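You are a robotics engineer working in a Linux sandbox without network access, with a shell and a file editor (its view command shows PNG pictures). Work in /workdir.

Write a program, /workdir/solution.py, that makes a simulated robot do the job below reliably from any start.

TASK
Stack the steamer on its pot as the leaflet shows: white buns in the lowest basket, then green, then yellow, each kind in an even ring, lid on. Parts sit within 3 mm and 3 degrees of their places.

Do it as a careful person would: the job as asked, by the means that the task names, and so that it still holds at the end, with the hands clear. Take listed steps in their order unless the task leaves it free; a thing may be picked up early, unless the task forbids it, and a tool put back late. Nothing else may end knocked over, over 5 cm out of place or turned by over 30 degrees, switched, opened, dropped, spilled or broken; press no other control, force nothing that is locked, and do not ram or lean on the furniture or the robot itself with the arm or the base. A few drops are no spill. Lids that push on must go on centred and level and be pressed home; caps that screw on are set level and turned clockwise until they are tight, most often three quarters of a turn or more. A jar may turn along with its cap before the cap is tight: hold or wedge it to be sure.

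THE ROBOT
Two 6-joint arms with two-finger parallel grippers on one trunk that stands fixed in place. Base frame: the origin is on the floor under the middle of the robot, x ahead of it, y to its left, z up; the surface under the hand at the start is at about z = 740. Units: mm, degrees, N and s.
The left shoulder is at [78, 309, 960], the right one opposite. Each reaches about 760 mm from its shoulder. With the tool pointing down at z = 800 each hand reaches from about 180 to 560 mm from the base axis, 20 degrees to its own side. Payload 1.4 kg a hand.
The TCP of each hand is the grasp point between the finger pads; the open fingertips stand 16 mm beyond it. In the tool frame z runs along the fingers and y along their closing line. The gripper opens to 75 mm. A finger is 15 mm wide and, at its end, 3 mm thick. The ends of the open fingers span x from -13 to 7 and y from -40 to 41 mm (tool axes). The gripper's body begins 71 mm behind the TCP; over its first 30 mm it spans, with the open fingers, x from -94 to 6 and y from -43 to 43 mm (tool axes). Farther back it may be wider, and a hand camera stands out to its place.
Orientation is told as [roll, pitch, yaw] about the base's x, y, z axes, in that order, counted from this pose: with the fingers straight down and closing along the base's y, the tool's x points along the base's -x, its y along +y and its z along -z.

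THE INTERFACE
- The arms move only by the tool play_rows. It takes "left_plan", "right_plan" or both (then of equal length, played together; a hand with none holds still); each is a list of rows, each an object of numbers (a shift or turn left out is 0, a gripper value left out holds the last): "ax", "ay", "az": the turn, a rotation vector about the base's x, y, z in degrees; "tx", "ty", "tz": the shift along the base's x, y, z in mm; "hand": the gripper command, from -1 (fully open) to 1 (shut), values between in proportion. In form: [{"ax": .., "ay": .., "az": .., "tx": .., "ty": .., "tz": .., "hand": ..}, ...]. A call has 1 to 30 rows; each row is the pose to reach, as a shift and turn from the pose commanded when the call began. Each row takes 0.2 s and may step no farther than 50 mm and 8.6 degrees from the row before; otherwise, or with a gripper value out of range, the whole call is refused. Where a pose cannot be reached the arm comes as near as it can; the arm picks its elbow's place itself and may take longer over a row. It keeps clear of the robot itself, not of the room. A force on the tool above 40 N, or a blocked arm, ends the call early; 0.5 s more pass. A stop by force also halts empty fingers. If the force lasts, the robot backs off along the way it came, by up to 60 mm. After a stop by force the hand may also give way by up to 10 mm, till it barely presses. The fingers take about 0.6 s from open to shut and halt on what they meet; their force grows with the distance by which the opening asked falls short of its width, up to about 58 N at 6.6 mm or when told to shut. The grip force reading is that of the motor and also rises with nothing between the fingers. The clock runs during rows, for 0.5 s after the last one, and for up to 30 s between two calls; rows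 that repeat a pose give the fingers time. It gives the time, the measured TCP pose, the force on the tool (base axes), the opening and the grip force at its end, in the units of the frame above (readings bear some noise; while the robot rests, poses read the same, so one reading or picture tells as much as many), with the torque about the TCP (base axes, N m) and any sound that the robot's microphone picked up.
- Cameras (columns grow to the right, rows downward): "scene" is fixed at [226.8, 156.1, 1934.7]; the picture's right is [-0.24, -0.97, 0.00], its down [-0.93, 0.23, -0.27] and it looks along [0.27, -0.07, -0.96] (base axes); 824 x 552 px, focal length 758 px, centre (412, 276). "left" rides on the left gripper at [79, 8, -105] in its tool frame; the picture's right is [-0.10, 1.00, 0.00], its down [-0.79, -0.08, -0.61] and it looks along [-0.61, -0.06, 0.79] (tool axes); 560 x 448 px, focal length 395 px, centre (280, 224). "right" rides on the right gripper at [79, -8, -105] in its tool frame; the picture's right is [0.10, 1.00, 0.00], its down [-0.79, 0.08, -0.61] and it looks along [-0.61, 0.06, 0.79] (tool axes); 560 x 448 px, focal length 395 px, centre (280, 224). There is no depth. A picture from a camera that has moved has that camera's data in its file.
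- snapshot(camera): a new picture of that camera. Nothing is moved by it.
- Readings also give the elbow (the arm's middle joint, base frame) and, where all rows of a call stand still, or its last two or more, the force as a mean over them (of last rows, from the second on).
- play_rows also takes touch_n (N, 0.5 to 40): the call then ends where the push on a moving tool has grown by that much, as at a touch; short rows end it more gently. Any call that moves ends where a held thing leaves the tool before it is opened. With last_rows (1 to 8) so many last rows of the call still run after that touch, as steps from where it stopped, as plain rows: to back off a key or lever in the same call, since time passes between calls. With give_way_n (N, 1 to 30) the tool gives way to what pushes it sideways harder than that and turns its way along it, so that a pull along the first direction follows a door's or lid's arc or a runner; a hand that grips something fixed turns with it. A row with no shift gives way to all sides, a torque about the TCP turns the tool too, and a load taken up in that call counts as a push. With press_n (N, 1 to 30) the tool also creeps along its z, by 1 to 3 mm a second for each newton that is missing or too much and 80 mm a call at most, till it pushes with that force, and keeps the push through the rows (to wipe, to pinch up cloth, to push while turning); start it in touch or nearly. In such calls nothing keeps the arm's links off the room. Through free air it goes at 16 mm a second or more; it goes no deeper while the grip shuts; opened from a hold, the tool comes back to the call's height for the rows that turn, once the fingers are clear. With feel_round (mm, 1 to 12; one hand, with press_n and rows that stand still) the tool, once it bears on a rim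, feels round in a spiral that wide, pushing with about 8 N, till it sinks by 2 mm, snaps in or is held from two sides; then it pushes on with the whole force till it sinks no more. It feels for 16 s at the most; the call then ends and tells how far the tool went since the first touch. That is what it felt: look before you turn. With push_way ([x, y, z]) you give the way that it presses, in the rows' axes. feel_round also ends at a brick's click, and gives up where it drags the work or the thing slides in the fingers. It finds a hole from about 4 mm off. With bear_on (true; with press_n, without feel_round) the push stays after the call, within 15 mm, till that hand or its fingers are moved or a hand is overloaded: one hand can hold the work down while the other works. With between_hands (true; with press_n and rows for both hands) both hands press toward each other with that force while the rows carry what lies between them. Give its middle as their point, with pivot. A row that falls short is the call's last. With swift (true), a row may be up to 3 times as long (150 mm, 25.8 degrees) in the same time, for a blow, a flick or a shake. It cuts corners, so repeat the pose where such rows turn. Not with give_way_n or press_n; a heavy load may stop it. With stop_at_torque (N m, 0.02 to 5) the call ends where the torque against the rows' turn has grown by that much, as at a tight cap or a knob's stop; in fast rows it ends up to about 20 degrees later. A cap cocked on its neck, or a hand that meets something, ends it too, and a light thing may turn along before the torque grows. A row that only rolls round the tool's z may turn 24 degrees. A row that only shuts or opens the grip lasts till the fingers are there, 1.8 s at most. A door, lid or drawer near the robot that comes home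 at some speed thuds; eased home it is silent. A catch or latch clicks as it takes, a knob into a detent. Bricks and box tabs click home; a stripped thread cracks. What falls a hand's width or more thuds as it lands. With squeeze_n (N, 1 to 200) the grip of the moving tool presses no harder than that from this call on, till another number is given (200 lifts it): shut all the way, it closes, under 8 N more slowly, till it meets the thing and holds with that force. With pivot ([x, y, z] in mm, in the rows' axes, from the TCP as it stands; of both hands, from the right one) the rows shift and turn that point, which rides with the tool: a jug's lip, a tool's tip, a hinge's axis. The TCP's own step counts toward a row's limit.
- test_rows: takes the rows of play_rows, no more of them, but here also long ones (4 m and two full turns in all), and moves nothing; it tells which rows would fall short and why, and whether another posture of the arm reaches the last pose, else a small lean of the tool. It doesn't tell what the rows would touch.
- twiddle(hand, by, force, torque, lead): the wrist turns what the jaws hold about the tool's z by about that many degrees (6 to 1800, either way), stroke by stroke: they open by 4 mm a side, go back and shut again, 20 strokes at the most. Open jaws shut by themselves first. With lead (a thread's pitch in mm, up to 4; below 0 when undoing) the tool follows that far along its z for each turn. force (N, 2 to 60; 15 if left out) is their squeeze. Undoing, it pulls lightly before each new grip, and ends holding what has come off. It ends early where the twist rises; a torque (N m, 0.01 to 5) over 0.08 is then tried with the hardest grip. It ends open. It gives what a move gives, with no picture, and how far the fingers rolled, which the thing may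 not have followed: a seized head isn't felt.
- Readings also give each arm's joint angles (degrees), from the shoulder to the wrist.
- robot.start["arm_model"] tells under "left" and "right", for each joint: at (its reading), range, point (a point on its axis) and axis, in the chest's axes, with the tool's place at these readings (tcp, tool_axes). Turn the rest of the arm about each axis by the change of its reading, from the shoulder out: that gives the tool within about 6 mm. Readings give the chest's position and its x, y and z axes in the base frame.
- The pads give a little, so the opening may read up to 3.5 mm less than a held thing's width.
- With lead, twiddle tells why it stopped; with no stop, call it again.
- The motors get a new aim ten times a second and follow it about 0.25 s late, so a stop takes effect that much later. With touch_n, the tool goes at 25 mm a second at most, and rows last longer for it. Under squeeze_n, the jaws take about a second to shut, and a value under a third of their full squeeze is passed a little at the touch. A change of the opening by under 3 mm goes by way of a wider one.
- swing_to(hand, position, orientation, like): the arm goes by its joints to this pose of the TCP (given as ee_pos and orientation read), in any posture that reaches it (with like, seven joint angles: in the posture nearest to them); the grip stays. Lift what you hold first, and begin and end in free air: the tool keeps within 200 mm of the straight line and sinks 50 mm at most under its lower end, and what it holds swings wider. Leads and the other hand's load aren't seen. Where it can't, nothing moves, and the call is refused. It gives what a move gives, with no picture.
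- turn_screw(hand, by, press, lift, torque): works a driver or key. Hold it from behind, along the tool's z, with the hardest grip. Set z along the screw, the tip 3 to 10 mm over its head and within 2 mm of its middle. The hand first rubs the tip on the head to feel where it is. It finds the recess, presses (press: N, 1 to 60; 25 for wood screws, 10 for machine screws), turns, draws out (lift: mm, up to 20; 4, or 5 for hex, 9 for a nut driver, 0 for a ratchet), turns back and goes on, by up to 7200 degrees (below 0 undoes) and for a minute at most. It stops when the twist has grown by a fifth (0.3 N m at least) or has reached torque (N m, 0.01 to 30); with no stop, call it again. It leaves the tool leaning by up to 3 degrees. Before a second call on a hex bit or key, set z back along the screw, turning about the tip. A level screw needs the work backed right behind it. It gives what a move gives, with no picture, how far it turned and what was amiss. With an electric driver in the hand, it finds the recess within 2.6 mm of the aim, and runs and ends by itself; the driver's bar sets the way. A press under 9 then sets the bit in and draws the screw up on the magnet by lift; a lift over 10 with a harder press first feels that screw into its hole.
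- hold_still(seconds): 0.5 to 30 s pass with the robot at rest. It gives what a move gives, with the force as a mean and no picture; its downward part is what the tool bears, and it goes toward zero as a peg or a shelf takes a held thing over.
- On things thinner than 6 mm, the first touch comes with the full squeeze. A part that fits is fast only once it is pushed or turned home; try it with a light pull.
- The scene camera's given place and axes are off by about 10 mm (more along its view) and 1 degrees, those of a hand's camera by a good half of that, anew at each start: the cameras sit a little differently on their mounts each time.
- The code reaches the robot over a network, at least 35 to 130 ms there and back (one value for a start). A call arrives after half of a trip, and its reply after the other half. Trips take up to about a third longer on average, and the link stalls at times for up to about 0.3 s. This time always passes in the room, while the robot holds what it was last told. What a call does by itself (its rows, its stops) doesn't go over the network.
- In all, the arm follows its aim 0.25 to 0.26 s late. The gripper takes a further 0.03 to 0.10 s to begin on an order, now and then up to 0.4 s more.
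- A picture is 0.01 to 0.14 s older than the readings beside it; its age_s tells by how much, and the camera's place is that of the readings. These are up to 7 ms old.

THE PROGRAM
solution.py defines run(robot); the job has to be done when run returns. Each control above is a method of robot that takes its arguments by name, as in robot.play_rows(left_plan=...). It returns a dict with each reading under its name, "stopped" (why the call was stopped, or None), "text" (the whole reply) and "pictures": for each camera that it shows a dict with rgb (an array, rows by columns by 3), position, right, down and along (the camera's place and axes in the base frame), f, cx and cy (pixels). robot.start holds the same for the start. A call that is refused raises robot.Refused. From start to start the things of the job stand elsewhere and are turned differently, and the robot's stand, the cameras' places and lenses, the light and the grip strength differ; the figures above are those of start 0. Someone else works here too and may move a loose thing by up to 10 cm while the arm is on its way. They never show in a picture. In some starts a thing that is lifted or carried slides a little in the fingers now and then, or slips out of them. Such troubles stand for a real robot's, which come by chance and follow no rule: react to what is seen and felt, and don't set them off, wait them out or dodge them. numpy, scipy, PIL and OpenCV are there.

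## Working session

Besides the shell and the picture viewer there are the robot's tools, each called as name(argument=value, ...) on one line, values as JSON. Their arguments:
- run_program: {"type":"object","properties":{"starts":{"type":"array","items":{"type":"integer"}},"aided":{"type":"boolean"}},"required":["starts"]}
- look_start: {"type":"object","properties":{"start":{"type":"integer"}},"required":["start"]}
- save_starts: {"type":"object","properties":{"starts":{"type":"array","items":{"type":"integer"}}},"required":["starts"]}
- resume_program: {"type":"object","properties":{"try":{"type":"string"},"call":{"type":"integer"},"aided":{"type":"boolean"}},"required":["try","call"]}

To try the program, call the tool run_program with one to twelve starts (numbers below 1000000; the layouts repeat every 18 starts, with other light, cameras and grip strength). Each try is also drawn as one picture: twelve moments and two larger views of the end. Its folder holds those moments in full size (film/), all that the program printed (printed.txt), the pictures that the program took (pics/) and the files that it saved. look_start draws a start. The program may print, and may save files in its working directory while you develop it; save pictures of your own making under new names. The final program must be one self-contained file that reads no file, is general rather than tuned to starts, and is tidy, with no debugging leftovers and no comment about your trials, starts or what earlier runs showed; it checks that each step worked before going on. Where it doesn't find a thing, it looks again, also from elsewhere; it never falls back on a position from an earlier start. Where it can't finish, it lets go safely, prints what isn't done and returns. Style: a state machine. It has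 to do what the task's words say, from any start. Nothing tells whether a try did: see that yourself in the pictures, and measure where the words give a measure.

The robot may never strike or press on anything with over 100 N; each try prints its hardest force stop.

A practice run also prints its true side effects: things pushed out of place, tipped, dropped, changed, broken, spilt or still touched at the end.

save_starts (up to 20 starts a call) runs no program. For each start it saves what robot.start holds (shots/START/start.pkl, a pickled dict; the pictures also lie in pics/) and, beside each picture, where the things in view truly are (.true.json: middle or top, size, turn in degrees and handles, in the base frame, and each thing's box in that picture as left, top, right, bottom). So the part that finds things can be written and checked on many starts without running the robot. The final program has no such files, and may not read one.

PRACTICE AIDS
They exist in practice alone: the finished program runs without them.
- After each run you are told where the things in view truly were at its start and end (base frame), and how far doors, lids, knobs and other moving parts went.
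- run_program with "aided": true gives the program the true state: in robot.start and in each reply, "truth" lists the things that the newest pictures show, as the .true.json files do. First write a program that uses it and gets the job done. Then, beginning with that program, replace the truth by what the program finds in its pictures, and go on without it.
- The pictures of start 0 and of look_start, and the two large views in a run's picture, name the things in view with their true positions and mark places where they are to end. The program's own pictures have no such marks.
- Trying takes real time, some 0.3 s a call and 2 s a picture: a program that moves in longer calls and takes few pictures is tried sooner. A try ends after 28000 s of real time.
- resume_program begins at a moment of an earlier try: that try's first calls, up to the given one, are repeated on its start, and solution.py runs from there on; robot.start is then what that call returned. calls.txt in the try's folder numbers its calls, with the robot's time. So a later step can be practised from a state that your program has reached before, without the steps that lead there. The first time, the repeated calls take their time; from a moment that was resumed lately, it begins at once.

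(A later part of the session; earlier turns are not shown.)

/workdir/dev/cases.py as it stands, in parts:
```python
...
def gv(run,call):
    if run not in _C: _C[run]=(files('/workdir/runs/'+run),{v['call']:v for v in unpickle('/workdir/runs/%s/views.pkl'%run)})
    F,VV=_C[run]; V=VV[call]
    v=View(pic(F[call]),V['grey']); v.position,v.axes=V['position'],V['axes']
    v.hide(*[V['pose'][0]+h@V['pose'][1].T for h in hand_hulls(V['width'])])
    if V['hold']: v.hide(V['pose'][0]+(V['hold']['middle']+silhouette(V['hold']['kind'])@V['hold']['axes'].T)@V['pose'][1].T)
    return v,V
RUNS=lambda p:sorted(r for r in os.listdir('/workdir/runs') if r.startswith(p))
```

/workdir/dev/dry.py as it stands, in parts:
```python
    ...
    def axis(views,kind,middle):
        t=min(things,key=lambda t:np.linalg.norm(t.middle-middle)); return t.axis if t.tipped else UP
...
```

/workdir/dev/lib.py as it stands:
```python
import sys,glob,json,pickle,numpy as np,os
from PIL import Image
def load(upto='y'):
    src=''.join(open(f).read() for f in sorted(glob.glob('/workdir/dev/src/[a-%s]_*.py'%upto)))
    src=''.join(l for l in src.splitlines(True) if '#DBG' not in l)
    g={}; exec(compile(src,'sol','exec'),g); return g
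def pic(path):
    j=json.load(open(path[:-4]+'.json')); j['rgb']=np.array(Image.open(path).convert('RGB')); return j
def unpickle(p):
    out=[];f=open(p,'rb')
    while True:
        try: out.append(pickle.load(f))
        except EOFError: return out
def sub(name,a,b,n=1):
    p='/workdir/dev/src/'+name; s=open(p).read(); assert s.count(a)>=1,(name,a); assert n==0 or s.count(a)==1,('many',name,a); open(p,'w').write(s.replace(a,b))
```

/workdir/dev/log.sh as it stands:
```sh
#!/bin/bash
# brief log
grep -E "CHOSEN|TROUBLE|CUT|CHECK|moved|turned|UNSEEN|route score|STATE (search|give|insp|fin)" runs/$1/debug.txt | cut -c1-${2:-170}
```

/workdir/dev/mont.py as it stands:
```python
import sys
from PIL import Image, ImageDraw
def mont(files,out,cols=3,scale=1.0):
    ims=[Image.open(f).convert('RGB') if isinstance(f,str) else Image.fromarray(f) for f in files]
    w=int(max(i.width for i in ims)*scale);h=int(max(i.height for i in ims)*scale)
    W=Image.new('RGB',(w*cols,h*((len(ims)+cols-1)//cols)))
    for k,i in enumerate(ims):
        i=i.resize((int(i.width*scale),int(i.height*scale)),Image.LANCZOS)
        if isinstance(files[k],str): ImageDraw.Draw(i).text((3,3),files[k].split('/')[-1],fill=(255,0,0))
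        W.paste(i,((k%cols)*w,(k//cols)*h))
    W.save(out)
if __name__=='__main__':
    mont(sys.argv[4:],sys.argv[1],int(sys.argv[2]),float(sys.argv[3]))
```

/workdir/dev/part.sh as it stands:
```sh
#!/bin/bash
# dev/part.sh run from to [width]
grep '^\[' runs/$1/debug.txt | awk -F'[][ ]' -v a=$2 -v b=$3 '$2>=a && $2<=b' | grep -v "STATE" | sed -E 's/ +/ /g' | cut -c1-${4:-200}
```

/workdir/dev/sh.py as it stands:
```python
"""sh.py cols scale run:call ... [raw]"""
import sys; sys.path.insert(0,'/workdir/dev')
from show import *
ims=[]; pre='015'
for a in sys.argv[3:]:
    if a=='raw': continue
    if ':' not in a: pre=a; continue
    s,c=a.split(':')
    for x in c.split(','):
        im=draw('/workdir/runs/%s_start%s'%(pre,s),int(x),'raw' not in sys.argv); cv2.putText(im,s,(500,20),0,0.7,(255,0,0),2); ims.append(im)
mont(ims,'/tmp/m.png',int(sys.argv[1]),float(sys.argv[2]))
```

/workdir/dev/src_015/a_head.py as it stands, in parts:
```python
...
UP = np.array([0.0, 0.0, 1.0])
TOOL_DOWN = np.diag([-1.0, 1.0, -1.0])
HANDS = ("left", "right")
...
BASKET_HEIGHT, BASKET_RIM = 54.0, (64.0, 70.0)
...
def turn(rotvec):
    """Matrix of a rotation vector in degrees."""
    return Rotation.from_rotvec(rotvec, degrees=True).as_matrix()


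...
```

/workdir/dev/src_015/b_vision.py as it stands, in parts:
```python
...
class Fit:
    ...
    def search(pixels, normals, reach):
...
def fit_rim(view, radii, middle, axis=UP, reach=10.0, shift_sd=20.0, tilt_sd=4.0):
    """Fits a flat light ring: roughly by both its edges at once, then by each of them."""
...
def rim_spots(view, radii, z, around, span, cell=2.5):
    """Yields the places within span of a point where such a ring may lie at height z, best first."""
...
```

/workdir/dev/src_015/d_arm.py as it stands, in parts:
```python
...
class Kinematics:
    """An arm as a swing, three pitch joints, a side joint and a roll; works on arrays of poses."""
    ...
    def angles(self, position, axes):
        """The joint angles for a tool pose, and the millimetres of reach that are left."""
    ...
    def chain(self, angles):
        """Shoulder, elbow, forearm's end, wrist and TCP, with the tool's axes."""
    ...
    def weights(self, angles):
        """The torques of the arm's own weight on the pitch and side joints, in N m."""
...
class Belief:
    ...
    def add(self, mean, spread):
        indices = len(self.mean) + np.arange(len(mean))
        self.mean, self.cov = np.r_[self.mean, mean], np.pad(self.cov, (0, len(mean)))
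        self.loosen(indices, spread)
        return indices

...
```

```bash
cd /workdir; python3 - <<'E'
import sys; sys.path.insert(0,'/workdir/dev')
from cases import *
for run in RUNS('015'):
    last=set()
    for V in unpickle('/workdir/runs/%s/views.pkl'%run):
        for t in V['truth'] or []:
            if t['tilt']>2:
                k=(t['name'],tuple(np.round(np.array(t['centre'])/4)),t['tilt']//3)
                if k not in last:
                    last.add(k)
                    if np.linalg.norm(np.array(t['centre'])-V['pose'][0])>(40 if 'bamboo' not in t['name'] else 100) or not V['hold']: print(run,V['call'],t['name'],t['centre'],t['yaw'],t['tilt'],t['foot_top_z'])
E
dev/log.sh 015_start41 170 | awk -F'[][ ]' '$2>700 && $2<1100'
```

```text
015_start39 358 spinach bun [634.0, 2.0, 753.0] -154.0 134 [727.0, 779.0]
015_start39 645 spinach bun [316.0, -59.0, 757.0] -44.0 134 [730.0, 784.0]
015_start39 672 spinach bun [326.0, -61.0, 762.0] -77.0 54 [734.0, 789.0]
015_start39 731 spinach bun [325.0, -63.0, 762.0] -110.0 54 [734.0, 789.0]
015_start39 752 spinach bun [501.0, 91.0, 884.0] -81.0 54 [856.0, 911.0]
015_start39 801 spinach bun [499.0, 89.0, 884.0] -76.0 53 [857.0, 911.0]
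015_start46 722 open dumpling [368.0, 0.0, 759.0] 73.0 92 [740.0, 778.0]
015_start48 382 spinach bun [473.0, -41.0, 757.0] -159.0 134 [731.0, 782.0]
015_start48 591 spinach bun [296.0, -69.0, 755.0] 138.0 99 [737.0, 773.0]
015_start48 637 spinach bun [567.0, 113.0, 881.0] -73.0 99 [863.0, 899.0]
015_start48 761 spinach bun [415.0, 272.0, 759.0] -44.0 99 [741.0, 777.0]
015_start48 987 spinach bun [291.0, -64.0, 755.0] -131.0 99 [737.0, 773.0]
[702 1191 201]    moved basket [575.6 234.  796.5] [580.7 233.1 799.6]
[730 1229 208] CHECK basket True [ 0.5  1.7 -0.7] from pot [0.7 1.6] 0.2 [0. 0. 1.]
[730 1229 208] TROUBLE the part does not sit true on the stack 
[731 1231 208] CHOSEN left basket [486.1  31.1 954.5] tool (-24 30 -0) goal [485.6  29.5 955.2] -1.611994480613402
[734 1238 209] STATE inspect
[737 1242 210] TROUBLE the part was not where it had been seen 
[738 1244 210] CHOSEN left basket [485.8  30.  955.7] tool (-60 30 0) goal [485.6  29.5 955.3] -1.6098642938254872
[749 1257 211] TROUBLE the hand does not get to the part 
[750 1258 212] CHOSEN left basket [485.6  29.8 955.7] tool (12 30 -0) goal [485.6  29.5 955.3] -1.6106286644609056
[784 1302 220] CHECK basket True [-0.8 -0.5 -0.4] from pot [-0.6 -0.5] 1.6 [0. 0. 1.]
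[794 1321 223] TROUBLE a bun was not where it had been seen 
[805 1342 225]    moved lid [562.7 399.7 767.8] [571.4 398.6 773.8]
[805 1342 228] CHOSEN right yellow [549.  -93.1 756.6] tool (90 30 0) goal [292. -64. 753.] None
[806 1347 228]   route score -6.6
[816 1359 230]   route score -5.1
[829 1382 232] CHOSEN left yellow [291.6 -64.  753. ] tool (-48 20 0) goal [450.3  29.7 924.9] None
[854 1418 234] CHECK yellow [[2.0, 0.6, -0.2]]
[854 1418 234] CHOSEN left yellow [452.   29.8 925.1] tool (-6 20 0) goal [450.   29.2 925.3] None
[857 1427 235]    moved basket [484.5  28.5 955.3] [489.4  24.9 960.9]
[857 1427 235] STATE inspect
[860 1433 235]    moved basket [485.8  27.8 955.4] [481.4  30.8 951.9]
[860 1433 236] TROUBLE list.remove(x): x not in list Traceback (most recent call last):
[861 1436 237] CHOSEN left yellow [450.6  30.6 926.5] tool (-6 20 0) goal [292. -64. 753.] None
[883 1470 243] CHOSEN left yellow [291.1 -64.2 752.9] tool (-48 20 0) goal [450.4  28.7 925.3] None
[909 1508 246] CHECK yellow [[1.4, 1.2, -0.2]]
[909 1508 246] CHOSEN left yellow [451.9  29.8 924.9] tool (-6 20 0) goal [450.4  28.5 925.1] None
[912 1517 247] STATE inspect
[915 1521 248]    moved yellow [ 522.4 -142.6  756.8] [ 550.2 -164.5  759.4]
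[915 1521 248] TROUBLE the part was not where it had been seen 
[916 1523 248] STATE search
[919 1528 251] CHOSEN left yellow [452.2  29.5 924.6] tool (-6 20 0) goal [292. -64. 753.] None
[922 1537 252]    moved yellow [ 552.3 -166.8  757.3] [ 521.7 -141.6  757.4]
[948 1589 260] CHOSEN left yellow [290.3 -62.9 752.9] tool (-48 20 0) goal [450.5  28.3 925.2] None
[971 1624 263] CHECK yellow [[1.7, 0.6, -0.2]]
[971 1624 326] CHOSEN left yellow [ 383.5 -260.7  757. ] tool (-60 40 0) goal [485.7  62.8 925.3] None
[994 1693 329] CHECK yellow [[1.8, 0.2, 0.1], [1.2, 1.2, -0.5]]
[994 1693 330] CHOSEN left yellow [451.6  29.8 925. ] tool (-6 20 0) goal [450.4  28.6 925.5] None
[997 1702 330]    moved yellow [ 522.5 -142.4  757. ] [ 533.8 -154.   768.2]
[997 1702 330] STATE inspect
[1000 1706 331]    moved yellow [ 538.9 -159.8  758.8] [ 553.8 -171.4  762.3]
[1000 1706 331] TROUBLE the part was not where it had been seen 
[1001 1707 332] CHOSEN left yellow [487.3  63.2 925.6] tool (36 40 0) goal [485.5  63.  925.4] None
[1004 1714 332]    moved basket [484.9  28.  955.4] [489.3  29.9 960.5]
[1004 1714 333] STATE inspect
[1007 1720 334] TROUBLE list.remove(x): x not in list Traceback (most recent call last):
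[1008 1722 335] CHOSEN left yellow [453.3  31.1 924.8] tool (-6 20 0) goal [292. -64. 753.] None
[1011 1730 335]    moved yellow [ 557.  -174.8  757.6] [ 522.4 -143.1  757.9]
[1011 1730 336] STATE inspect
[1014 1735 337]    moved yellow [ 522.9 -144.1  757.1] [ 555.  -170.4  762.1]
[1014 1735 337] TROUBLE the part was not where it had been seen 
[1016 1741 337] CHOSEN right yellow [487.3  63.2 927. ] tool (78 53 0) goal [484. 224. 757.] None
[1040 1789 342] TROUBLE a bun was not where it had been seen 
[1051 1809 345] TROUBLE a bun was not where it had been seen 
[1052 1810 345] STATE search
[1056 1820 348] CHOSEN left yellow [451.4  30.4 924.9] tool (-6 20 0) goal [292. -64. 753.] None
[1059 1830 348]    moved yellow [ 558.  -173.6  757.5] [ 521.6 -143.4  757.5]
[1096 1896 357] CHOSEN left yellow [291.1 -63.3 752.9] tool (-48 20 0) goal [450.3  29.4 925.6] None
```

```bash
cd /workdir; python3 dev/sh.py 4 0.8 41:702,734,805,854,857,860,915,922,997,1004,1011,1014; dev/part.sh 015_start41 853 862 250
```

```text
[854 1418 234] look left [ 466. 63. 1045.] (80 -22 -12) jump [ 0. -0.4 0.3] [-0.1 -0.1 -0. ] by
[854 1418 234] truth ('b', [482.0, 30.0, 956.0, -90.0], [2.5, -1.5, -0.7], 0.1) ('y', [449.0, 31.0, 926.0, -109.0], [3.0, -1.2, -0.9])
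[854 1418 234] CHECK yellow [[2.0, 0.6, -0.2]]
[854 1418 234] CHOSEN left yellow [452. 29.8 925.1] tool (-6 20 0) goal [450. 29.2 925.3] None
[857 1427 235] surprise basket [484.5 28.5 955.3] [ 4.9 -3.6 5.6] 102 [-0.021 0.014 1. ]
[857 1427 235] moved basket [484.5 28.5 955.3] [489.4 24.9 960.9]
[857 1427 235] look left [446. 36. 985.] (-6 19 1) jump [-3. 2.5 -4.6] [ 0.8 1.1 -0.1] byy
[857 1427 235] truth ('b', [482.0, 30.0, 956.0, -90.0], [3.8, -2.2, -0.6], -0.2) ('y', [449.0, 31.0, 926.0, -109.0], [6.6, -2.6, -1.2])
[860 1433 235] surprise basket [485.8 27.8 955.4] [-4.4 3. -3.5] 36 [ 0.013 -0.006 1. ]
[860 1433 235] moved basket [485.8 27.8 955.4] [481.4 30.8 951.9]
[860 1433 236] look left [ 430. 48. 1065.] (80 -15 -13) jump [ 1.2 -0.6 2.6] [-0.3 -0.6 -0. ] by
[860 1433 236] truth ('b', [482.0, 30.0, 956.0, -90.0], [1.7, -0.3, -0.7], 0.1) ('y', [449.0, 31.0, 926.0, -109.0], [1.6, -0.4, 0.5])
[860 1433 236] TROUBLE list.remove(x): x not in list Traceback (most recent call last):
[861 1436 236] slide [ 0.1 0. 15. ] [-0. 0. -0.] err [-1.6 1.3 2.7] lag [ 0.8 -1.7 -1.7]
[861 1436 237] CHOSEN left yellow [450.6 30.6 926.5] tool (-6 20 0) goal [292. -64. 753.] None
```

View /tmp/m.png

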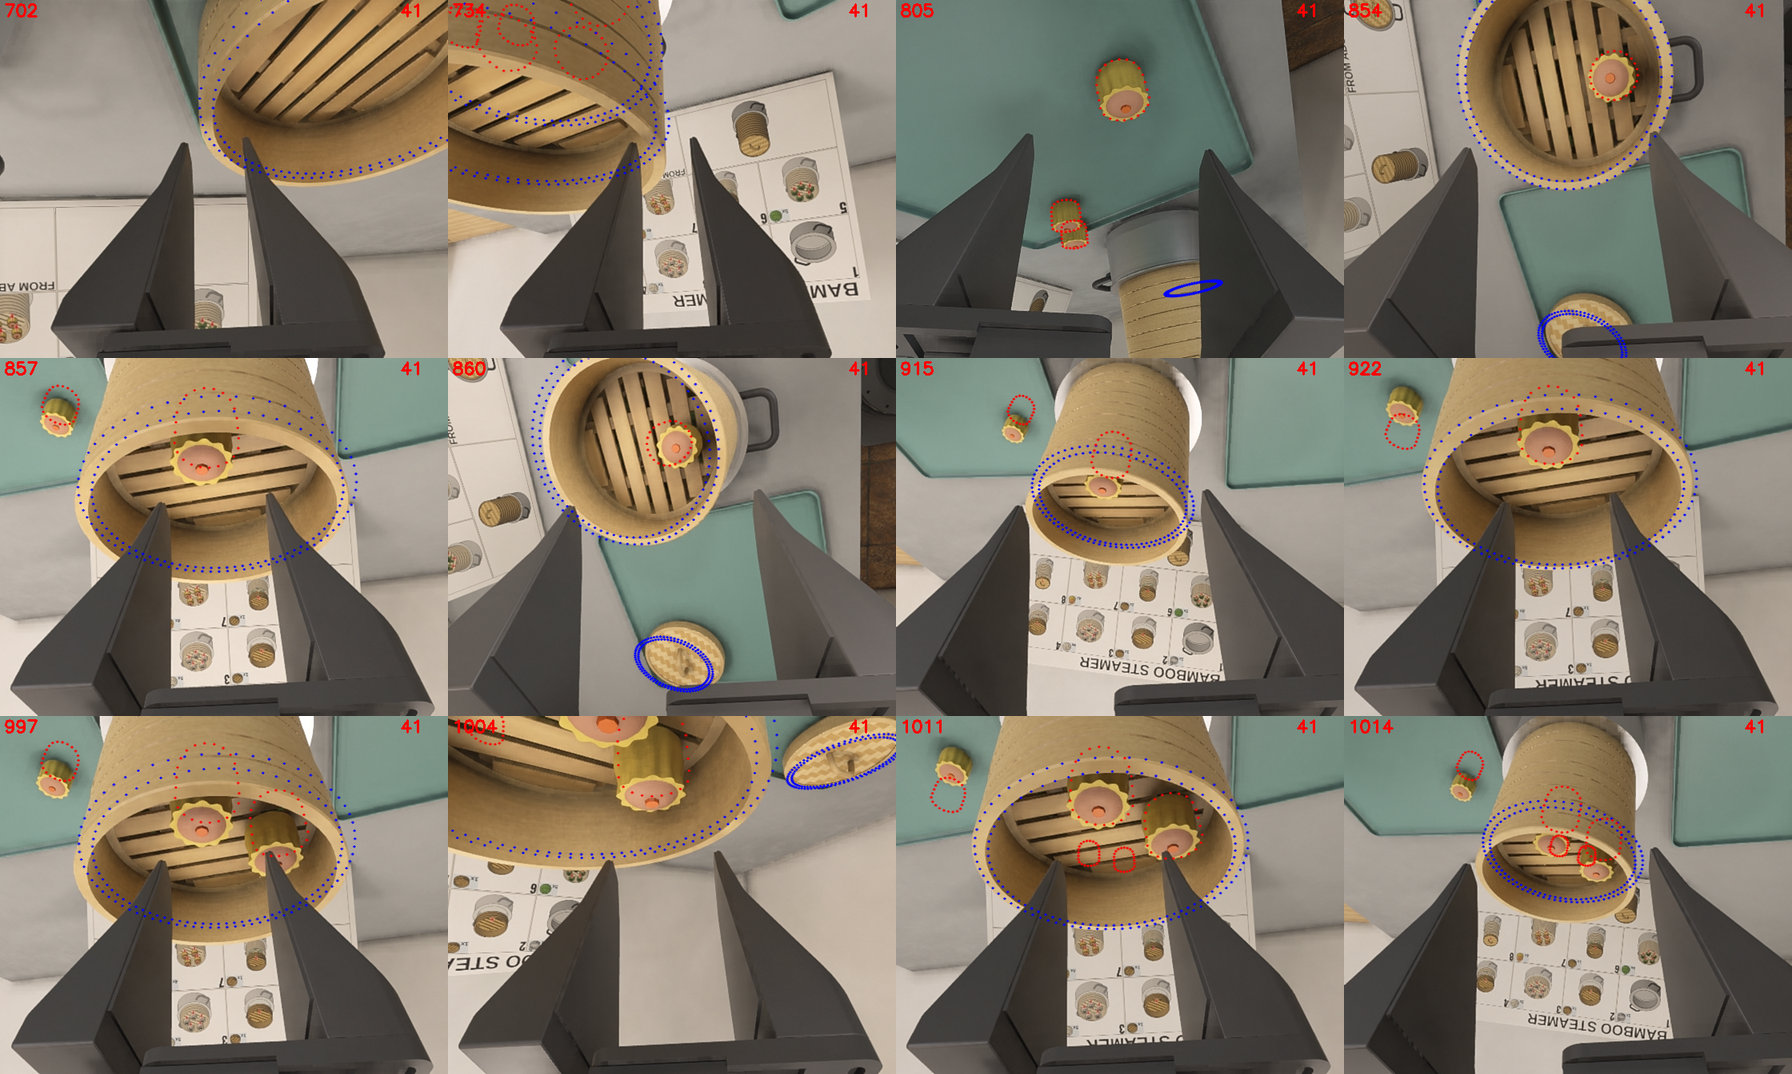

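```bash
cd /workdir; python3 - <<'E'
import sys,re; sys.path.insert(0,'/workdir/dev')
from cases import *
np.set_printoptions(precision=1,suppress=True,linewidth=200)
for run in RUNS('015'):
    J=[];big=[]
    for l in open('/workdir/runs/%s/debug.txt'%run):
        m=re.search(r'^\[(\d+).* look (\w+) \[(.*?)\] \((.*?)\) jump \[(.*?)\] \[(.*?)\] (\w*)',l)
        if m and m.group(7) and int(m.group(1))>40:
            a,b=np.array(m.group(5).split(),float),np.array(m.group(6).split(),float); J.append((np.linalg.norm(a),np.linalg.norm(b)))
            if J[-1][0]>4: big.append((int(m.group(1)),m.group(2)[0],m.group(4),round(J[-1][0],1)))
    J=np.array(J); print(run,len(J),np.percentile(J[:,0],[50,90,100]),np.percentile(J[:,1],[50,90,100]),big[:12])
    print('    ',[l.split('errors')[1].strip() for l in open('/workdir/runs/%s/debug.txt'%run) if 'errors left' in l][0][:190])
E
cat dev/replay.py | head -70
```

```text
015_start38 134 [0.8 1.4 6.8] [0.1 0.3 0.5] [(367, 'r', '30 59 -0', np.float64(6.8))]
     left [0.2, -0.2, -0.7, -0.8, -1.0, -2.4, -0.0, 0.0, -0.0, -0.1, 0.0, -0.0, 0.1, 0.1, 0.3, 0.7, 0.2, -0.7, -5.5, -3.2, -0.5, 0.2, 0.1, -0.2] [ 77.7   6.4 -97.9] 0.984375
015_start39 138 [0.7 1.5 2.4] [0.2 0.3 0.5] []
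     left [-0.7, 0.7, -1.2, -2.8, 0.1, 2.7, 0.0, 0.0, -0.0, -0.0, -0.0, 0.0, 0.0, 0.1, 0.3, 0.7, 0.4, -1.2, -9.3, -0.8, -1.4, 0.4, 0.0, 0.0] [ 78.6   4.8 -98.1] 0.96875
015_start40 105 [0.7 1.4 3.4] [0.1 0.2 0.4] []
     left [-1.5, -0.1, -0.7, -0.1, 0.0, -0.1, 0.0, -0.0, -0.0, -0.1, -0.0, -0.0, 0.1, 0.2, 0.4, 0.7, 0.1, -0.7, 10.4, 4.4, -0.7, 0.2, 0.0, -0.1] [  81.6   12.4 -108.1] 0.984375
015_start41 192 [0.8 1.7 6. ] [0.1 0.3 1.4] [(857, 'l', '-6 19 1', np.float64(6.0)), (1004, 'l', '35 40 1', np.float64(5.4))]
     left [-0.4, -0.0, -1.5, -2.5, 0.6, -1.2, -0.0, -0.0, -0.0, -0.0, 0.0, 0.0, 0.1, 0.1, 0.2, 0.7, 0.0, -0.7, -7.8, 6.7, -1.0, 0.2, -0.0, -0.1] [ 72.9  10.4 -96.5] 0.9627833366394043
015_start44 180 [0.6 1.3 2.2] [0.1 0.2 0.4] []
     left [-0.8, -0.6, -0.3, 1.6, -1.9, 0.2, -0.0, -0.0, -0.0, -0.1, 0.0, 0.0, 0.1, 0.2, 0.4, 0.7, 0.1, -0.6, 6.7, 0.9, -3.0, 0.5, -0.1, -0.1] [  85.3   10.6 -113. ] 0.9375
015_start45 78 [0.8 1.4 2.5] [0.1 0.2 0.7] []
     left [0.4, -0.3, 0.9, -0.7, 4.2, -0.8, 0.0, -0.0, -0.0, -0.0, 0.0, -0.0, 0.1, 0.2, 0.4, 0.7, 0.2, -0.8, 7.5, 7.0, 4.4, 0.6, 0.0, -0.1] [  70.8    5.2 -101.6] 0.9479511380195618
015_start46 108 [0.8 1.6 5.8] [0.1 0.2 0.4] [(498, 'r', '-30 20 -12', np.float64(5.4)), (500, 'r', '40 20 12', np.float64(5.8))]
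     left [0.3, 0.6, 0.5, 1.2, 0.7, -2.7, 0.0, -0.0, -0.0, -0.0, 0.0, -0.0, 0.0, 0.2, 0.4, 0.7, 0.3, -1.3, 6.2, 6.0, 3.1, 0.2, 0.1, -0.2] [  78.8    7.5 -108.8] 0.96875
015_start48 194 [0.6 1.4 2.6] [0.1 0.2 0.5] []
     left [-1.2, 0.1, -0.5, -1.0, -2.3, -2.2, 0.0, 0.0, -0.0, -0.1, -0.0, -0.0, 0.1, 0.1, 0.4, 0.7, 0.1, -1.0, 0.4, 1.8, 0.2, 0.1, 0.3, -0.2] [ 77.    7.1 -98.9] 0.96875
015_start50 122 [0.8 1.6 3.9] [0.1 0.3 1.1] []
     left [-1.2, 0.3, -0.4, -1.6, -0.7, 2.2, -0.0, -0.0, -0.0, -0.0, 0.0, 0.0, 0.1, 0.2, 0.4, 0.7, 0.2, -1.1, -1.3, 0.4, 2.7, 0.4, 0.0, 0.0] [  84.7   14.3 -112.6] 1.0
015_start51 106 [0.8 1.5 2.7] [0.1 0.2 0.6] []
     left [0.2, 0.0, 0.6, -1.6, 1.3, -3.9, 0.0, -0.0, -0.0, -0.0, 0.0, -0.0, 0.1, 0.2, 0.3, 0.7, 0.4, -0.4, -1.1, 4.0, 7.7, 0.3, -0.0, -0.3] [  74.    12.1 -106.1] 0.90625
015_start52 107 [1.1 2.1 3.9] [0.2 0.3 0.7] []
     left [-1.0, 0.1, -0.6, -1.1, 0.5, 2.2, 0.0, -0.0, -0.0, -0.1, 0.0, 0.0, 0.1, 0.1, 0.3, 0.7, 0.3, -1.2, 4.8, 4.5, -0.5, 0.5, 0.1, -0.0] [ 82.6   4.5 -99.6] 0.9640423059463501
015_start53 76 [0.6 1.2 1.6] [0.1 0.2 0.3] []
     left [-0.5, 0.5, -1.0, -1.4, -2.3, -3.1, 0.0, 0.0, -0.0, -0.0, -0.0, -0.0, 0.1, 0.1, 0.4, 0.7, 0.1, -1.0, -6.7, -0.6, 0.0, 0.3, 0.1, -0.3] [  82.     9.7 -103.4] 0.9375
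"""python3 dev/replay.py run_folder [max calls] : runs the current sources against a recorded try; log in /tmp/rp/debug.txt"""
import sys,os,glob
sys.path.insert(0,'/workdir/dev')
from lib import *
class End(Exception): pass
class Fake:
    class Refused(Exception): pass
    def __init__(s,folder,limit):
        s.calls=unpickle(folder+'/calls.pkl'); s.k=0; s.limit=limit
        files=sorted((f for f in glob.glob(folder+'/pics/*.png') if not os.path.basename(f).startswith('000')),key=lambda f:int(os.path.basename(f).split('_')[0]))
        s.files={}; it=iter(files)
        for i,(n,k,o) in enumerate(s.calls):
            if n=='snapshot': s.files[i]=next(it,None)
        s.start=s.calls[0][2]
        for c in s.start['pictures']: s.start['pictures'][c]['rgb']=np.array(Image.open(folder+'/pics/000_%s.png'%c).convert('RGB'))
    def __getattr__(s,n):
        def call(**k):
            j=s.k+1
            if j>=len(s.calls) or j>s.limit: raise End
            if n=='snapshot':
                while j<len(s.calls) and s.calls[j][0]!='snapshot': j+=1
                if j>=len(s.calls): raise End
            elif s.calls[j][0]=='snapshot':
                while s.calls[j][0]=='snapshot' or j>s.k: j-=1
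                return s.calls[j][2]
            s.k=j; o=s.calls[j][2]
            if n=='snapshot':
                for c in o['pictures']: o['pictures'][c]['rgb']=np.array(Image.open(s.files[j]).convert('RGB'))
            return o
        return call
def replay(folder,limit=10**9,extra='',own=False):
    folder=os.path.abspath(folder); os.makedirs('/tmp/rp',exist_ok=True); r=Fake(folder,limit); os.chdir('/tmp/rp')
    src=open(folder+'/solution.py').read() if own else ''.join(open(f).read() for f in sorted(glob.glob('/workdir/dev/src/[a-z]_*.py')))
    src+=extra; open('/tmp/rp/sol.py','w').write(src)
    g={}; exec(compile(src,'/tmp/rp/sol.py','exec'),g)
    job=g['Job'](g['dbg_robot'](r))
    try: job.run()
    except End: pass
    os.chdir('/workdir')
    return g,job,r
if __name__=='__main__':
    replay(sys.argv[1],int(sys.argv[2]) if len(sys.argv)>2 else 10**9); print(open('/tmp/rp/debug.txt').read())
```

```bash
cd /workdir; cat > dev/t25.py <<'E'
import sys,re; sys.path.insert(0,'/workdir/dev')
from cases import *
np.set_printoptions(precision=1,suppress=True,linewidth=220)
run=sys.argv[1]; C=unpickle('/workdir/runs/%s/calls.pkl'%run); VV={v['call']:v for v in unpickle('/workdir/runs/%s/views.pkl'%run)}
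for c in map(int,sys.argv[2].split(',')):
    V=VV[c]; h=V['hand']; j=c-1
    while h+'_ee_pos' not in C[j][2]: j-=1
    o=C[j][2]; p=C[c][2]['pictures'][h]
    rp=np.array(o[h+'_ee_pos']); 
    print(c,h,'ang',V['angles'],'read',np.array(o[h+'_joint angles']),'F',o[h+'_wrist_force'],'M',o[h+'_moment'],'age',p.get('age_s'),'cam-ee',np.round(np.linalg.norm(np.array(p['position'])-rp),1))
E
python3 dev/t25.py 015_start41 702,734,737,784,854,857,860,909,912,915,919,922,994,997,1000,1004,1007,1011,1014,1056,1059;  python3 dev/t25.py 015_start46 498,500;  python3 dev/t25.py 015_start38 367; python3 - <<'E'
import sys; sys.path.insert(0,'/workdir/dev')
from show import *
C=unpickle('/workdir/runs/015_start41/calls.pkl'); print(C[0][2]['arm_model']['left']['range']); print(C[856][2]['text']); print(C[856][1]['left_plan'][-4:])
E
```

```text
702 left ang [-15.1  52.7  49.4  57.6  -7.6 -13.1] read [15.1 52.7  0.  63.4 43.8 97.6 13.1] F [-9.0, 2.7, -2.2] M [0.03, -0.01, 0.02] age 0.045 cam-ee 131.5
734 left ang [-24.2  36.2  43.9  73.9  -0.9   0.4] read [24.1 36.2  0.  58.  60.  90.8 -0.4] F [-8.8, 3.5, -5.4] M [-0.07, -0.1, 0.01] age 0.036 cam-ee 131.7
737 left ang [-31.9  22.4  42.6  92.2  -1.5  -0.8] read [31.9 22.4  0.  56.8 78.3 91.4  0.7] F [-3.8, 3.0, -6.2] M [-0.07, -0.1, -0.06] age 0.053 cam-ee 132.1
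784 left ang [ -17.8   33.8   41.2   92.7   19.2 -101.7] read [ 17.9  33.6   0.   55.2  78.9  71.  101.8] F [-0.2, 0.1, 0.4] M [0.02, -0.03, -0.03] age 0.051 cam-ee 132.0
854 left ang [ -18.1   31.6   43.8   91.9   18.8 -101.9] read [ 18.2  31.7   0.   57.5  78.2  71.3 102. ] F [9.0, -2.8, 3.6] M [0.04, 0.07, 0.01] age 0.032 cam-ee 132.0
857 left ang [-34.5  46.5  22.9  96.4 -10.  -26.6] read [ 34.4  46.1   0.   37.1  82.5 100.   26.5] F [-9.6, 7.8, -6.4] M [0.01, -0.1, 0.05] age 0.051 cam-ee 130.5
860 left ang [ -24.3   26.3   45.    95.2   10.7 -106.3] read [ 24.4  26.1   0.   58.9  81.5  79.5 106.4] F [4.4, -2.4, 2.3] M [0.02, 0.01, -0.01] age 0.038 cam-ee 131.5
909 left ang [ -18.1   32.4   43.1   92.4   19.  -101.8] read [ 18.2  32.3   0.   57.   78.6  71.2 101.9] F [0.2, 0.6, -0.5] M [0.04, -0.03, -0.02] age 0.048 cam-ee 131.6
912 left ang [-34.5  45.4  23.   96.7  -9.9 -26.5] read [34.4 45.4  0.  37.  82.9 99.9 26.5] F [3.3, -3.0, 1.7] M [0.02, 0.08, 0.01] age 0.028 cam-ee 132.0
915 left ang [-33.4  18.9  52.5  90.1  -1.5 -30. ] read [33.3 18.9  0.  66.4 76.1 91.4 30. ] F [-3.7, 2.4, -5.8] M [-0.02, -0.12, 0.0] age 0.05 cam-ee 132.2
919 left ang [ -17.9   32.7   43.3   91.8   19.5 -101.9] read [ 17.9  32.5   0.   57.2  78.   70.7 102. ] F [4.2, -1.5, 1.5] M [0.03, 0.0, -0.02] age 0.037 cam-ee 131.6
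922 left ang [-34.7  47.   21.2  97.8 -10.2 -26.7] read [ 34.6  46.9   0.   35.5  83.8 100.1  26.6] F [-8.6, 6.2, -5.3] M [-0.03, 0.0, -0.01] age 0.025 cam-ee 131.9
994 left ang [ -18.    32.4   42.5   92.8   19.1 -101.8] read [ 18.1  32.3   0.   56.4  79.   71.1 101.9] F [5.0, -1.6, 2.8] M [0.07, 0.04, -0.07] age 0.045 cam-ee 131.6
997 left ang [-34.6  46.2  23.3  96.4 -10.4 -26.7] read [ 34.7  45.9   0.   37.1  82.3 100.3  26.7] F [-0.6, 2.3, -1.3] M [-0.03, -0.04, -0.04] age 0.036 cam-ee 131.5
1000 left ang [-33.5  18.   53.3  89.8  -1.4 -30.1] read [33.4 17.8  0.  67.  75.8 91.3 30. ] F [-5.0, 3.0, -5.3] M [0.0, -0.07, -0.04] age 0.023 cam-ee 131.6
1004 left ang [-37.   46.3  26.7  96.8 -38.5 -67.7] read [ 37.   46.3   0.   40.6  82.9 128.5  67.7] F [-8.7, 7.7, -6.1] M [-0.08, -0.1, 0.01] age 0.039 cam-ee 131.7
1007 left ang [ -15.8   24.4   44.5   95.2   16.7 -109.7] read [ 15.9  24.3   0.   58.4  81.5  73.5 109.8] F [1.0, -0.4, 0.5] M [0.0, -0.03, 0.0] age 0.042 cam-ee 131.9
1011 left ang [-34.4  46.3  23.   97.  -10.1 -26.2] read [ 34.3  46.2   0.   37.   83.1 100.   26.2] F [-7.2, 5.6, -4.7] M [-0.03, -0.04, 0.02] age 0.044 cam-ee 131.7
1014 left ang [-33.4  18.2  52.6  90.2  -1.5 -29.9] read [33.4 18.2  0.  66.5 76.2 91.5 29.9] F [-3.8, 2.2, -5.4] M [0.0, -0.11, -0.03] age 0.026 cam-ee 132.2
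1056 left ang [ -17.5   31.5   44.2   91.7   19.1 -101.7] read [ 17.6  31.4   0.   58.2  77.8  71.1 101.8] F [-1.2, 0.6, -0.3] M [0.05, 0.01, 0.01] age 0.029 cam-ee 131.9
1059 left ang [-34.7  45.3  23.8  96.2 -10.1 -26.6] read [ 34.7  45.2   0.   37.8  82.2 100.   26.6] F [-11.7, 8.1, -6.4] M [-0.08, -0.1, 0.0] age 0.038 cam-ee 132.0
498 right ang [ 22.5  11.8 110.3  51.8  23.7  51.7] read [ 22.6  11.8   0.  124.2  37.9 113.7  51.8] F [0.0, 0.1, 0.3] M [-0.02, 0.0, -0.02] age 0.037 cam-ee 132.0
500 right ang [ -6.4  11.6 112.   48.4 -21.4 -50. ] read [ -6.5  11.8   0.  125.7  34.5  68.5 -50.1] F [1.2, 0.0, 0.5] M [-0.02, 0.09, -0.01] age 0.017 cam-ee 132.3
367 right ang [24.7 80.1 18.9 21.  -4.5 -0.3] read [24.7 80.4  0.  31.9  7.7 85.4 -0.3] F [-3.0, -1.4, 1.0] M [-0.02, 0.03, -0.01] age 0.122 cam-ee 131.3
[[-148.0, 173.0], [-88.0, 118.0], [0.0, 0.0], [2.0, 175.0], [-88.0, 88.0], [2.0, 178.0], [-118.0, 118.0]]
t: 1427.0
left_ee_pos: [451.3, 42.9, 988.5]
left_orientation: [2.4, -17.3, -7.0]
left_wrist_force: [-9.6, 7.8, -6.4]
left_moment: [0.01, -0.1, 0.05]
left_gripper_width: 42.0
left_gripper_force: 0.1
left_joint angles: [34.4, 46.1, 0.0, 37.1, 82.5, 100.0, 26.5]
left_elbow: [233.4, 183.7, 1142.4]
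right_ee_pos: [238.2, -428.9, 999.6]
right_orientation: [0.2, 2.8, -35.6]
right_wrist_force: [1.2, -0.2, 0.4]
right_moment: [0.05, -0.02, -0.03]
right_gripper_width: 40.1
right_gripper_force: 0.1
right_joint angles: [-35.9, 0.9, 0.0, 99.8, 82.2, 89.8, -0.3]
right_elbow: [77.8, -312.4, 1219.5]
left joints allow a turn about the tool's z of: [150.0, -90.0]
chest position: [0.2, -0.0, 960.0]
chest axes: [[1.0, 0.0, -0.0001], [0.0, 1.0, 0.0], [0.0001, 0.0, 1.0]]
[{'tx': -8.378877177711786, 'ty': -32.833979813087204, 'tz': -21.035712261332833, 'ax': 36.37000308889447, 'ay': -31.18932372552942, 'az': -82.2400482633024}, {'tx': -16.618488510785596, 'ty': -27.20474575956041, 'tz': -41.11953481777505, 'ax': 35.71182519792726, 'ay': -27.008013045106857, 'az': -83.83276393152022}, {'tx': -16.511598436010274, 'ty': -27.34299563350166, 'tz': -51.71525602989732, 'ax': 35.560355347088496, 'ay': -26.067901461209512, 'az': -84.17922727689992}, {'tx': -16.511598436010274, 'ty': -27.34299563350166, 'tz': -51.715256029897546, 'ax': 35.560355347088496, 'ay': -26.067901461209512, 'az': -84.17922727689992}]
```

```bash
cd /workdir; cat > dev/t26.py <<'E'
import sys,re; sys.path.insert(0,'/workdir/dev')
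from cases import *
np.set_printoptions(precision=2,suppress=True,linewidth=220)
run=sys.argv[1]; C=unpickle('/workdir/runs/%s/calls.pkl'%run); st=C[0][2]
K={h:Kinematics(st['arm_model'][h],np.array(st['chest position'])) for h in HANDS}
ref=np.array(sys.argv[3].split(','),float) if len(sys.argv)>3 else None
for c in map(int,sys.argv[2].split(',')):
    v,V=gv(run,c); k=K[V['hand']]
    top=[t for t in V['things'] if t[4]][0][1] if ref is None else ref
    fits=[fit_rim(v,BASKET_RIM,s,UP,14.) for s in list(islice(rim_spots(v,BASKET_RIM,top[2],top,50),4))]
    f=max(fits,key=lambda f:f.support)
    # which pitch-joint changes explain it
    a=k.angles(*V['pose'])[0]; p0,R0=k.chain(a); p0=p0[-1]
    loc=(f.origin-p0)@R0; ax=f.axis@R0
    def res(d):
        p,R=k.chain(a+d); return np.r_[p[-1]+R@loc-top,(R@ax)[:2]*150]
    J=np.stack([(res(e*0.01)-res(np.zeros(6)))/0.01 for e in np.eye(6)],1); r=res(np.zeros(6))
    one=[(-(J[:,j]@r)/(J[:,j]@J[:,j])) for j in range(6)]; rem=[np.linalg.norm(r+J[:,j]*one[j]) for j in range(6)]
    print(c,'ang',V['angles'].round(),'torque',k.weights(V['angles']),'sup %.2f'%f.support,'r',r.round(1),'single',np.round(one,1),'rem',np.round(rem,1),'3',np.linalg.lstsq(J[:,1:4],-r,rcond=None)[0])
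E
python3 dev/t26.py 015_start41 784,854,857,860,909,912,915,919,922,994,997,1000,1004,1007,1011,1014,1056,1059 484.6,28.5,955.3
```

```text
784 ang [ -18.   34.   41.   93.   19. -102.] torque [ 9.2   4.88  0.35 -0.21] sup 1.00 r [ 0.1  0.6 -0.4  0.8  0.2] single [-0.1 -0.1 -0.1 -0.1  0.1  0.5] rem [0.9 0.9 0.9 1.  1.  0.8] 3 [-0.36  0.56 -0.45]
854 ang [ -18.   32.   44.   92.   19. -102.] torque [ 8.98  4.9   0.36 -0.21] sup 1.01 r [-0.3  0.7  0.1  0.9 -0.1] single [-0.  -0.  -0.1 -0.1  0.   0.4] rem [1.1 1.1 1.  0.8 1.1 1. ] 3 [-0.39  0.74 -0.69]
857 ang [-35.  47.  23.  96. -10. -27.] torque [10.44  4.8   0.41  0.11] sup 0.89 r [ 4.8 -3.6  5.6 -3.1  2. ] single [0.  0.7 1.3 1.5 0.1 3.7] rem [9.  6.3 2.2 3.8 9.  8.4] 3 [-0.15  1.15  0.43]
860 ang [ -24.   26.   45.   95.   11. -106.] torque [ 8.27  4.84  0.39 -0.12] sup 0.99 r [-3.2  2.3 -3.4  2.  -0.9] single [-0.  -0.5 -0.7 -0.8  0.2  0.6] rem [5.6 4.  1.6 1.9 5.5 5.6] 3 [-0.12 -0.18 -0.54]
909 ang [ -18.   32.   43.   92.   19. -102.] torque [ 9.05  4.89  0.34 -0.21] sup 1.00 r [0.4 0.4 0.3 0.4 0.5] single [-0.1  0.   0.   0.  -0.   0.6] rem [0.8 0.9 0.9 0.9 0.9 0.6] 3 [-0.24  0.47 -0.33]
912 ang [-34.  45.  23.  97. -10. -27.] torque [10.33  4.79  0.43  0.11] sup 0.86 r [ 0.5 -1.8  0.7 -0.   0. ] single [ 0.1  0.1  0.2  0.2 -0.2  0.8] rem [1.6 1.8 1.5 1.3 1.7 1.8] 3 [-0.64  1.26 -0.6 ]
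915 ang [-33.  19.  52.  90.  -1. -30.] torque [7.5  4.98 0.53 0.02] sup 0.93 r [ 8.3 -5.2 15.9 -4.9  3.3] single [-0.   1.9  2.2  2.5  0.2 -0.9] rem [19.6 10.2  0.7  9.  19.6 19.5] 3 [0.02 2.05 0.2 ]
919 ang [ -18.   33.   43.   92.   19. -102.] torque [ 9.09  4.9   0.35 -0.22] sup 1.00 r [ 0.1  0.3 -0.4  1.1  0.2] single [-0.  -0.1 -0.1 -0.1  0.   0.7] rem [1.2 0.9 1.  1.  1.2 0.8] 3 [-0.54  0.86 -0.69]
922 ang [-35.  47.  21.  98. -10. -27.] torque [10.44  4.76  0.4   0.11] sup 0.88 r [ 0.9 -2.3  0.6 -0.9  0.2] single [ 0.2  0.1  0.3  0.4 -0.2  1.1] rem [2.3 2.6 2.  1.4 2.5 2.5] 3 [-0.24  0.48  0.08]
994 ang [ -18.   32.   42.   93.   19. -102.] torque [ 9.04  4.88  0.35 -0.21] sup 1.00 r [ 0.3  2.  -0.4  0.3  0.1] single [-0.2 -0.1 -0.1 -0.1  0.3  0.3] rem [1.  2.  2.  2.  1.4 2.1] 3 [-0.03 -0.02 -0.05]
997 ang [-35.  46.  23.  96. -10. -27.] torque [10.41  4.81  0.41  0.12] sup 0.84 r [ 5.3 -4.3  9.6 -4.4  3. ] single [0.1 1.2 1.9 1.9 0.1 5.4] rem [12.9  7.4  1.1  7.4 12.9 12.1] 3 [0.23 1.25 0.57]
1000 ang [-34.  18.  53.  90.  -1. -30.] torque [7.39 4.99 0.54 0.01] sup 0.98 r [ 9.1 -7.2 19.4 -5.9  4. ] single [ 0.1  2.3  2.7  3.   0.  -2.1] rem [23.7 12.3  1.  11.  23.7 23.6] 3 [0.04 2.47 0.22]
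1004 ang [-37.  46.  27.  97. -38. -68.] torque [10.37  4.76  0.27  0.4 ] sup 0.97 r [ 4.8  1.6  5.1 -2.8  2.6] single [-0.4  0.7  1.   1.   0.9  2.6] rem [7.2 5.5 4.5 6.2 7.2 6. ] 3 [ 1.07 -1.03  1.41]
1007 ang [ -16.   24.   44.   95.   17. -110.] torque [ 8.04  4.83  0.45 -0.18] sup 0.99 r [-2.3  2.5 -2.1  2.6  0.9] single [-0.1 -0.3 -0.5 -0.6  0.2  0.2] rem [4.8 4.  2.9 2.6 4.7 4.8] 3 [-0.58  0.77 -1.05]
1011 ang [-34.  46.  23.  97. -10. -26.] torque [10.4   4.79  0.4   0.11] sup 0.85 r [ 1.7 -0.6  0.4 -1.3  0.7] single [-0.   0.1  0.2  0.4  0.1  0.9] rem [2.3 2.2 1.6 0.7 2.3 2.2] 3 [ 0.46 -0.88  0.98]
1014 ang [-33.  18.  53.  90.  -2. -30.] torque [7.41 4.98 0.54 0.02] sup 0.97 r [ 9.5 -4.7 18.7 -5.7  3.8] single [-0.1  2.2  2.5  2.8  0.4 -0.6] rem [22.6 11.2  1.5 11.  22.5 22.6] 3 [0.17 2.23 0.22]
1056 ang [ -17.   32.   44.   92.   19. -102.] torque [ 8.97  4.91  0.36 -0.21] sup 1.00 r [-1.3  0.  -0.   0.5  0.8] single [ 0.1 -0.  -0.1 -0.2 -0.2 -0.1] rem [1.5 1.7 1.5 1.1 1.4 1.7] 3 [ 0.2  -0.27 -0.04]
1059 ang [-35.  45.  24.  96. -10. -27.] torque [10.33  4.81  0.42  0.11] sup 0.95 r [ 1.4 -0.6  1.9 -1.1  0.1] single [-0.   0.2  0.4  0.4  0.2  0.2] rem [2.6 1.6 0.7 1.6 2.6 2.6] 3 [-0.05  0.42 -0.  ]
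```

```bash
cd /workdir; cat > dev/t27.py <<'E'
import sys,re; sys.path.insert(0,'/workdir/dev')
from cases import *
np.set_printoptions(precision=1,suppress=True,linewidth=250)
run=sys.argv[1]; C=unpickle('/workdir/runs/%s/calls.pkl'%run); st=C[0][2]; h=sys.argv[3] if len(sys.argv)>3 else 'left'
k=Kinematics(st['arm_model'][h],np.array(st['chest position']))
def pose(o): return np.array(o[h+'_ee_pos']),Rotation.from_euler('xyz',o[h+'_orientation'],degrees=True).as_matrix()@TOOL_DOWN
for c in map(int,sys.argv[2].split(',')):
    n,kw,o=C[c-1]; j=c-2
    while 't' not in C[j][2] or h+'_ee_pos' not in C[j][2]: j-=1
    p,R=pose(C[j][2]); rows=kw[h+'_plan']
    A=np.array([k.angles(p+[r['tx'],r['ty'],r['tz']],turn([r['ax'],r['ay'],r['az']])@R)[0] for r in rows])
    print(c,'rows',len(rows),'dt %.1f'%(o['t']-C[j][2]['t']),'final',k.angles(*pose(o))[0]); print('    sh',A[-9:,1],' el',A[-9:,2],' wr',A[-9:,3])
E
python3 dev/t27.py 015_start41 857,997,915,1000,1014,1004,734,702,912,922,1011,1059,854,737; grep -E "^ *(85[4-9]|91[2-5]) " runs/015_start41/calls.txt | cut -c1-200
```

```text
857 rows 18 dt 4.2 final [-34.5  46.1  23.3  96.3 -10.  -26.6]
    sh [41.5 42.6 43.6 44.6 46.4 47.7 46.5 46.4 46.4]  el [19.3 16.8 14.3 11.9  9.4 13.4 20.  22.7 22.7]  wr [98.  98.5 99.  99.4 99.7 99.7 98.2 96.6 96.6]
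997 rows 18 dt 4.2 final [-34.7  46.   23.2  96.1 -10.4 -26.8]
    sh [42.4 43.5 44.6 45.7 47.6 48.2 46.8 46.6 46.6]  el [17.6 14.9 12.3  9.6  7.  12.4 19.6 22.4 22.4]  wr [ 98.9  99.4  99.9 100.4 100.9 100.4  98.7  96.9  96.9]
915 rows 9 dt 2.4 final [-33.3  18.8  52.8  89.8  -1.5 -30. ]
    sh [44.6 44.7 43.6 39.4 30.9 23.9 19.4 17.6 17.6]  el [20.3 14.9 10.6 14.3 28.4 40.3 47.7 50.7 50.7]  wr [ 98.1 100.1 100.5  99.1  96.1  93.6  92.   91.4  91.4]
1000 rows 9 dt 2.5 final [-33.4  17.8  53.3  89.6  -1.3 -30. ]
    sh [48.7 51.9 50.7 42.9 32.9 25.1 20.4 18.4 18.4]  el [14.7  3.9  0.   9.4 26.3 39.2 47.1 50.3 50.3]  wr [ 99.9 103.1 103.7 102.2  97.4  94.2  92.2  91.4  91.4]
1014 rows 8 dt 2.3 final [-33.4  18.1  52.8  89.9  -1.5 -29.9]
    sh [46.2 46.5 42.8 34.4 25.5 20.  17.8 17.8]  el [20.1 13.7 13.4 24.5 39.2 48.2 51.8 51.8]  wr [98.  99.5 99.7 97.7 94.1 91.9 91.  91. ]
1004 rows 14 dt 3.4 final [-37.   46.3  26.7  96.7 -38.5 -67.7]
    sh [36.5 39.6 42.7 42.8 50.7 51.6 48.  46.6 46.6]  el [19.1 14.3  9.6 15.9  7.3 12.4 22.1 26.  26. ]  wr [ 99.   99.6 100.2 100.  100.   99.2  97.7  97.2  97.2]
734 rows 20 dt 4.6 final [-24.1  36.2  44.2  73.8  -0.7   0.4]
    sh [41.9 42.5 43.1 43.7 44.3 40.1 37.  36.1 36.1]  el [18.5 16.9 15.4 13.9 12.4 28.1 39.2 43.1 43.1]  wr [96.7 96.7 96.6 96.6 96.5 85.  77.  74.  74. ]
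702 rows 14 dt 3.4 final [-15.1  52.6  49.8  57.4  -7.5 -13.1]
    sh [46.7 50.  55.3 53.8 51.5 51.7 52.5 53.  53. ]  el [14.9 16.  13.  23.5 35.5 42.9 46.8 48.3 48.3]  wr [97.3 92.9 90.6 81.6 71.8 64.2 59.5 57.5 57.5]
912 rows 18 dt 4.3 final [-34.4  45.3  23.3  96.6  -9.9 -26.6]
    sh [41.9 43.1 44.3 45.6 47.6 49.1 47.5 47.3 47.3]  el [18.8 16.1 13.2 10.2  6.5 10.5 18.1 21.  21. ]  wr [ 99.   99.7 100.5 101.4 102.5 101.7  99.5  97.6  97.6]
922 rows 18 dt 4.2 final [-34.7  46.9  21.7  97.6 -10.1 -26.6]
    sh [41.7 42.7 43.8 45.  46.3 49.2 47.6 47.5 47.5]  el [19.5 17.  14.3 11.5  8.4  9.9 17.6 20.3 20.3]  wr [ 99.3 100.  100.8 101.6 102.6 102.2  99.9  97.9  97.9]
1011 rows 22 dt 5.0 final [-34.4  46.2  23.2  96.9 -10.1 -26.3]
    sh [33.  33.6 35.  38.8 45.2 49.  47.8 47.  47. ]  el [16.3 14.5 14.2 15.  10.3 10.5 17.9 21.4 21.4]  wr [100.8 100.9 100.9 100.7 101.  100.8  98.5  97.4  97.4]
1059 rows 19 dt 4.5 final [-34.7  45.1  24.3  95.8 -10.  -26.6]
    sh [40.4 41.2 42.1 43.  46.4 53.4 48.1 46.3 46.3]  el [21.9 19.8 17.6 15.4 12.2  5.  18.2 22.7 22.7]  wr [ 98.6  99.2  99.9 100.5 100.9 101.3  97.8  96.8  96.8]
854 rows 18 dt 4.3 final [ -18.2   31.5   44.    91.8   18.7 -102. ]
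    sh [36.5 35.6 34.7 33.8 32.8 31.9 31.3 31.  31. ]  el [30.7 33.  35.3 37.6 39.9 42.1 43.7 44.4 44.4]  wr [95.4 94.7 94.1 93.5 92.9 92.3 91.9 91.7 91.7]
737 rows 9 dt 2.5 final [-31.9  22.3  43.1  92.1  -1.4  -0.7]
    sh [37.1 40.2 45.6 40.8 34.3 27.9 23.5 21.7 21.7]  el [38.9 27.6 10.2 12.8 22.2 32.3 39.2 42.1 42.1]  wr [77.1 85.2 97.2 98.9 97.1 94.8 93.3 92.6 92.6]
854 1418.3 s snapshot
855 1422.8 s play_rows
856 1427.0 s play_rows
857 1427.1 s snapshot
858 1429.0 s play_rows
859 1433.3 s play_rows
912 1516.8 s snapshot
913 1518.8 s play_rows
914 1521.2 s play_rows
915 1521.3 s snapshot
```

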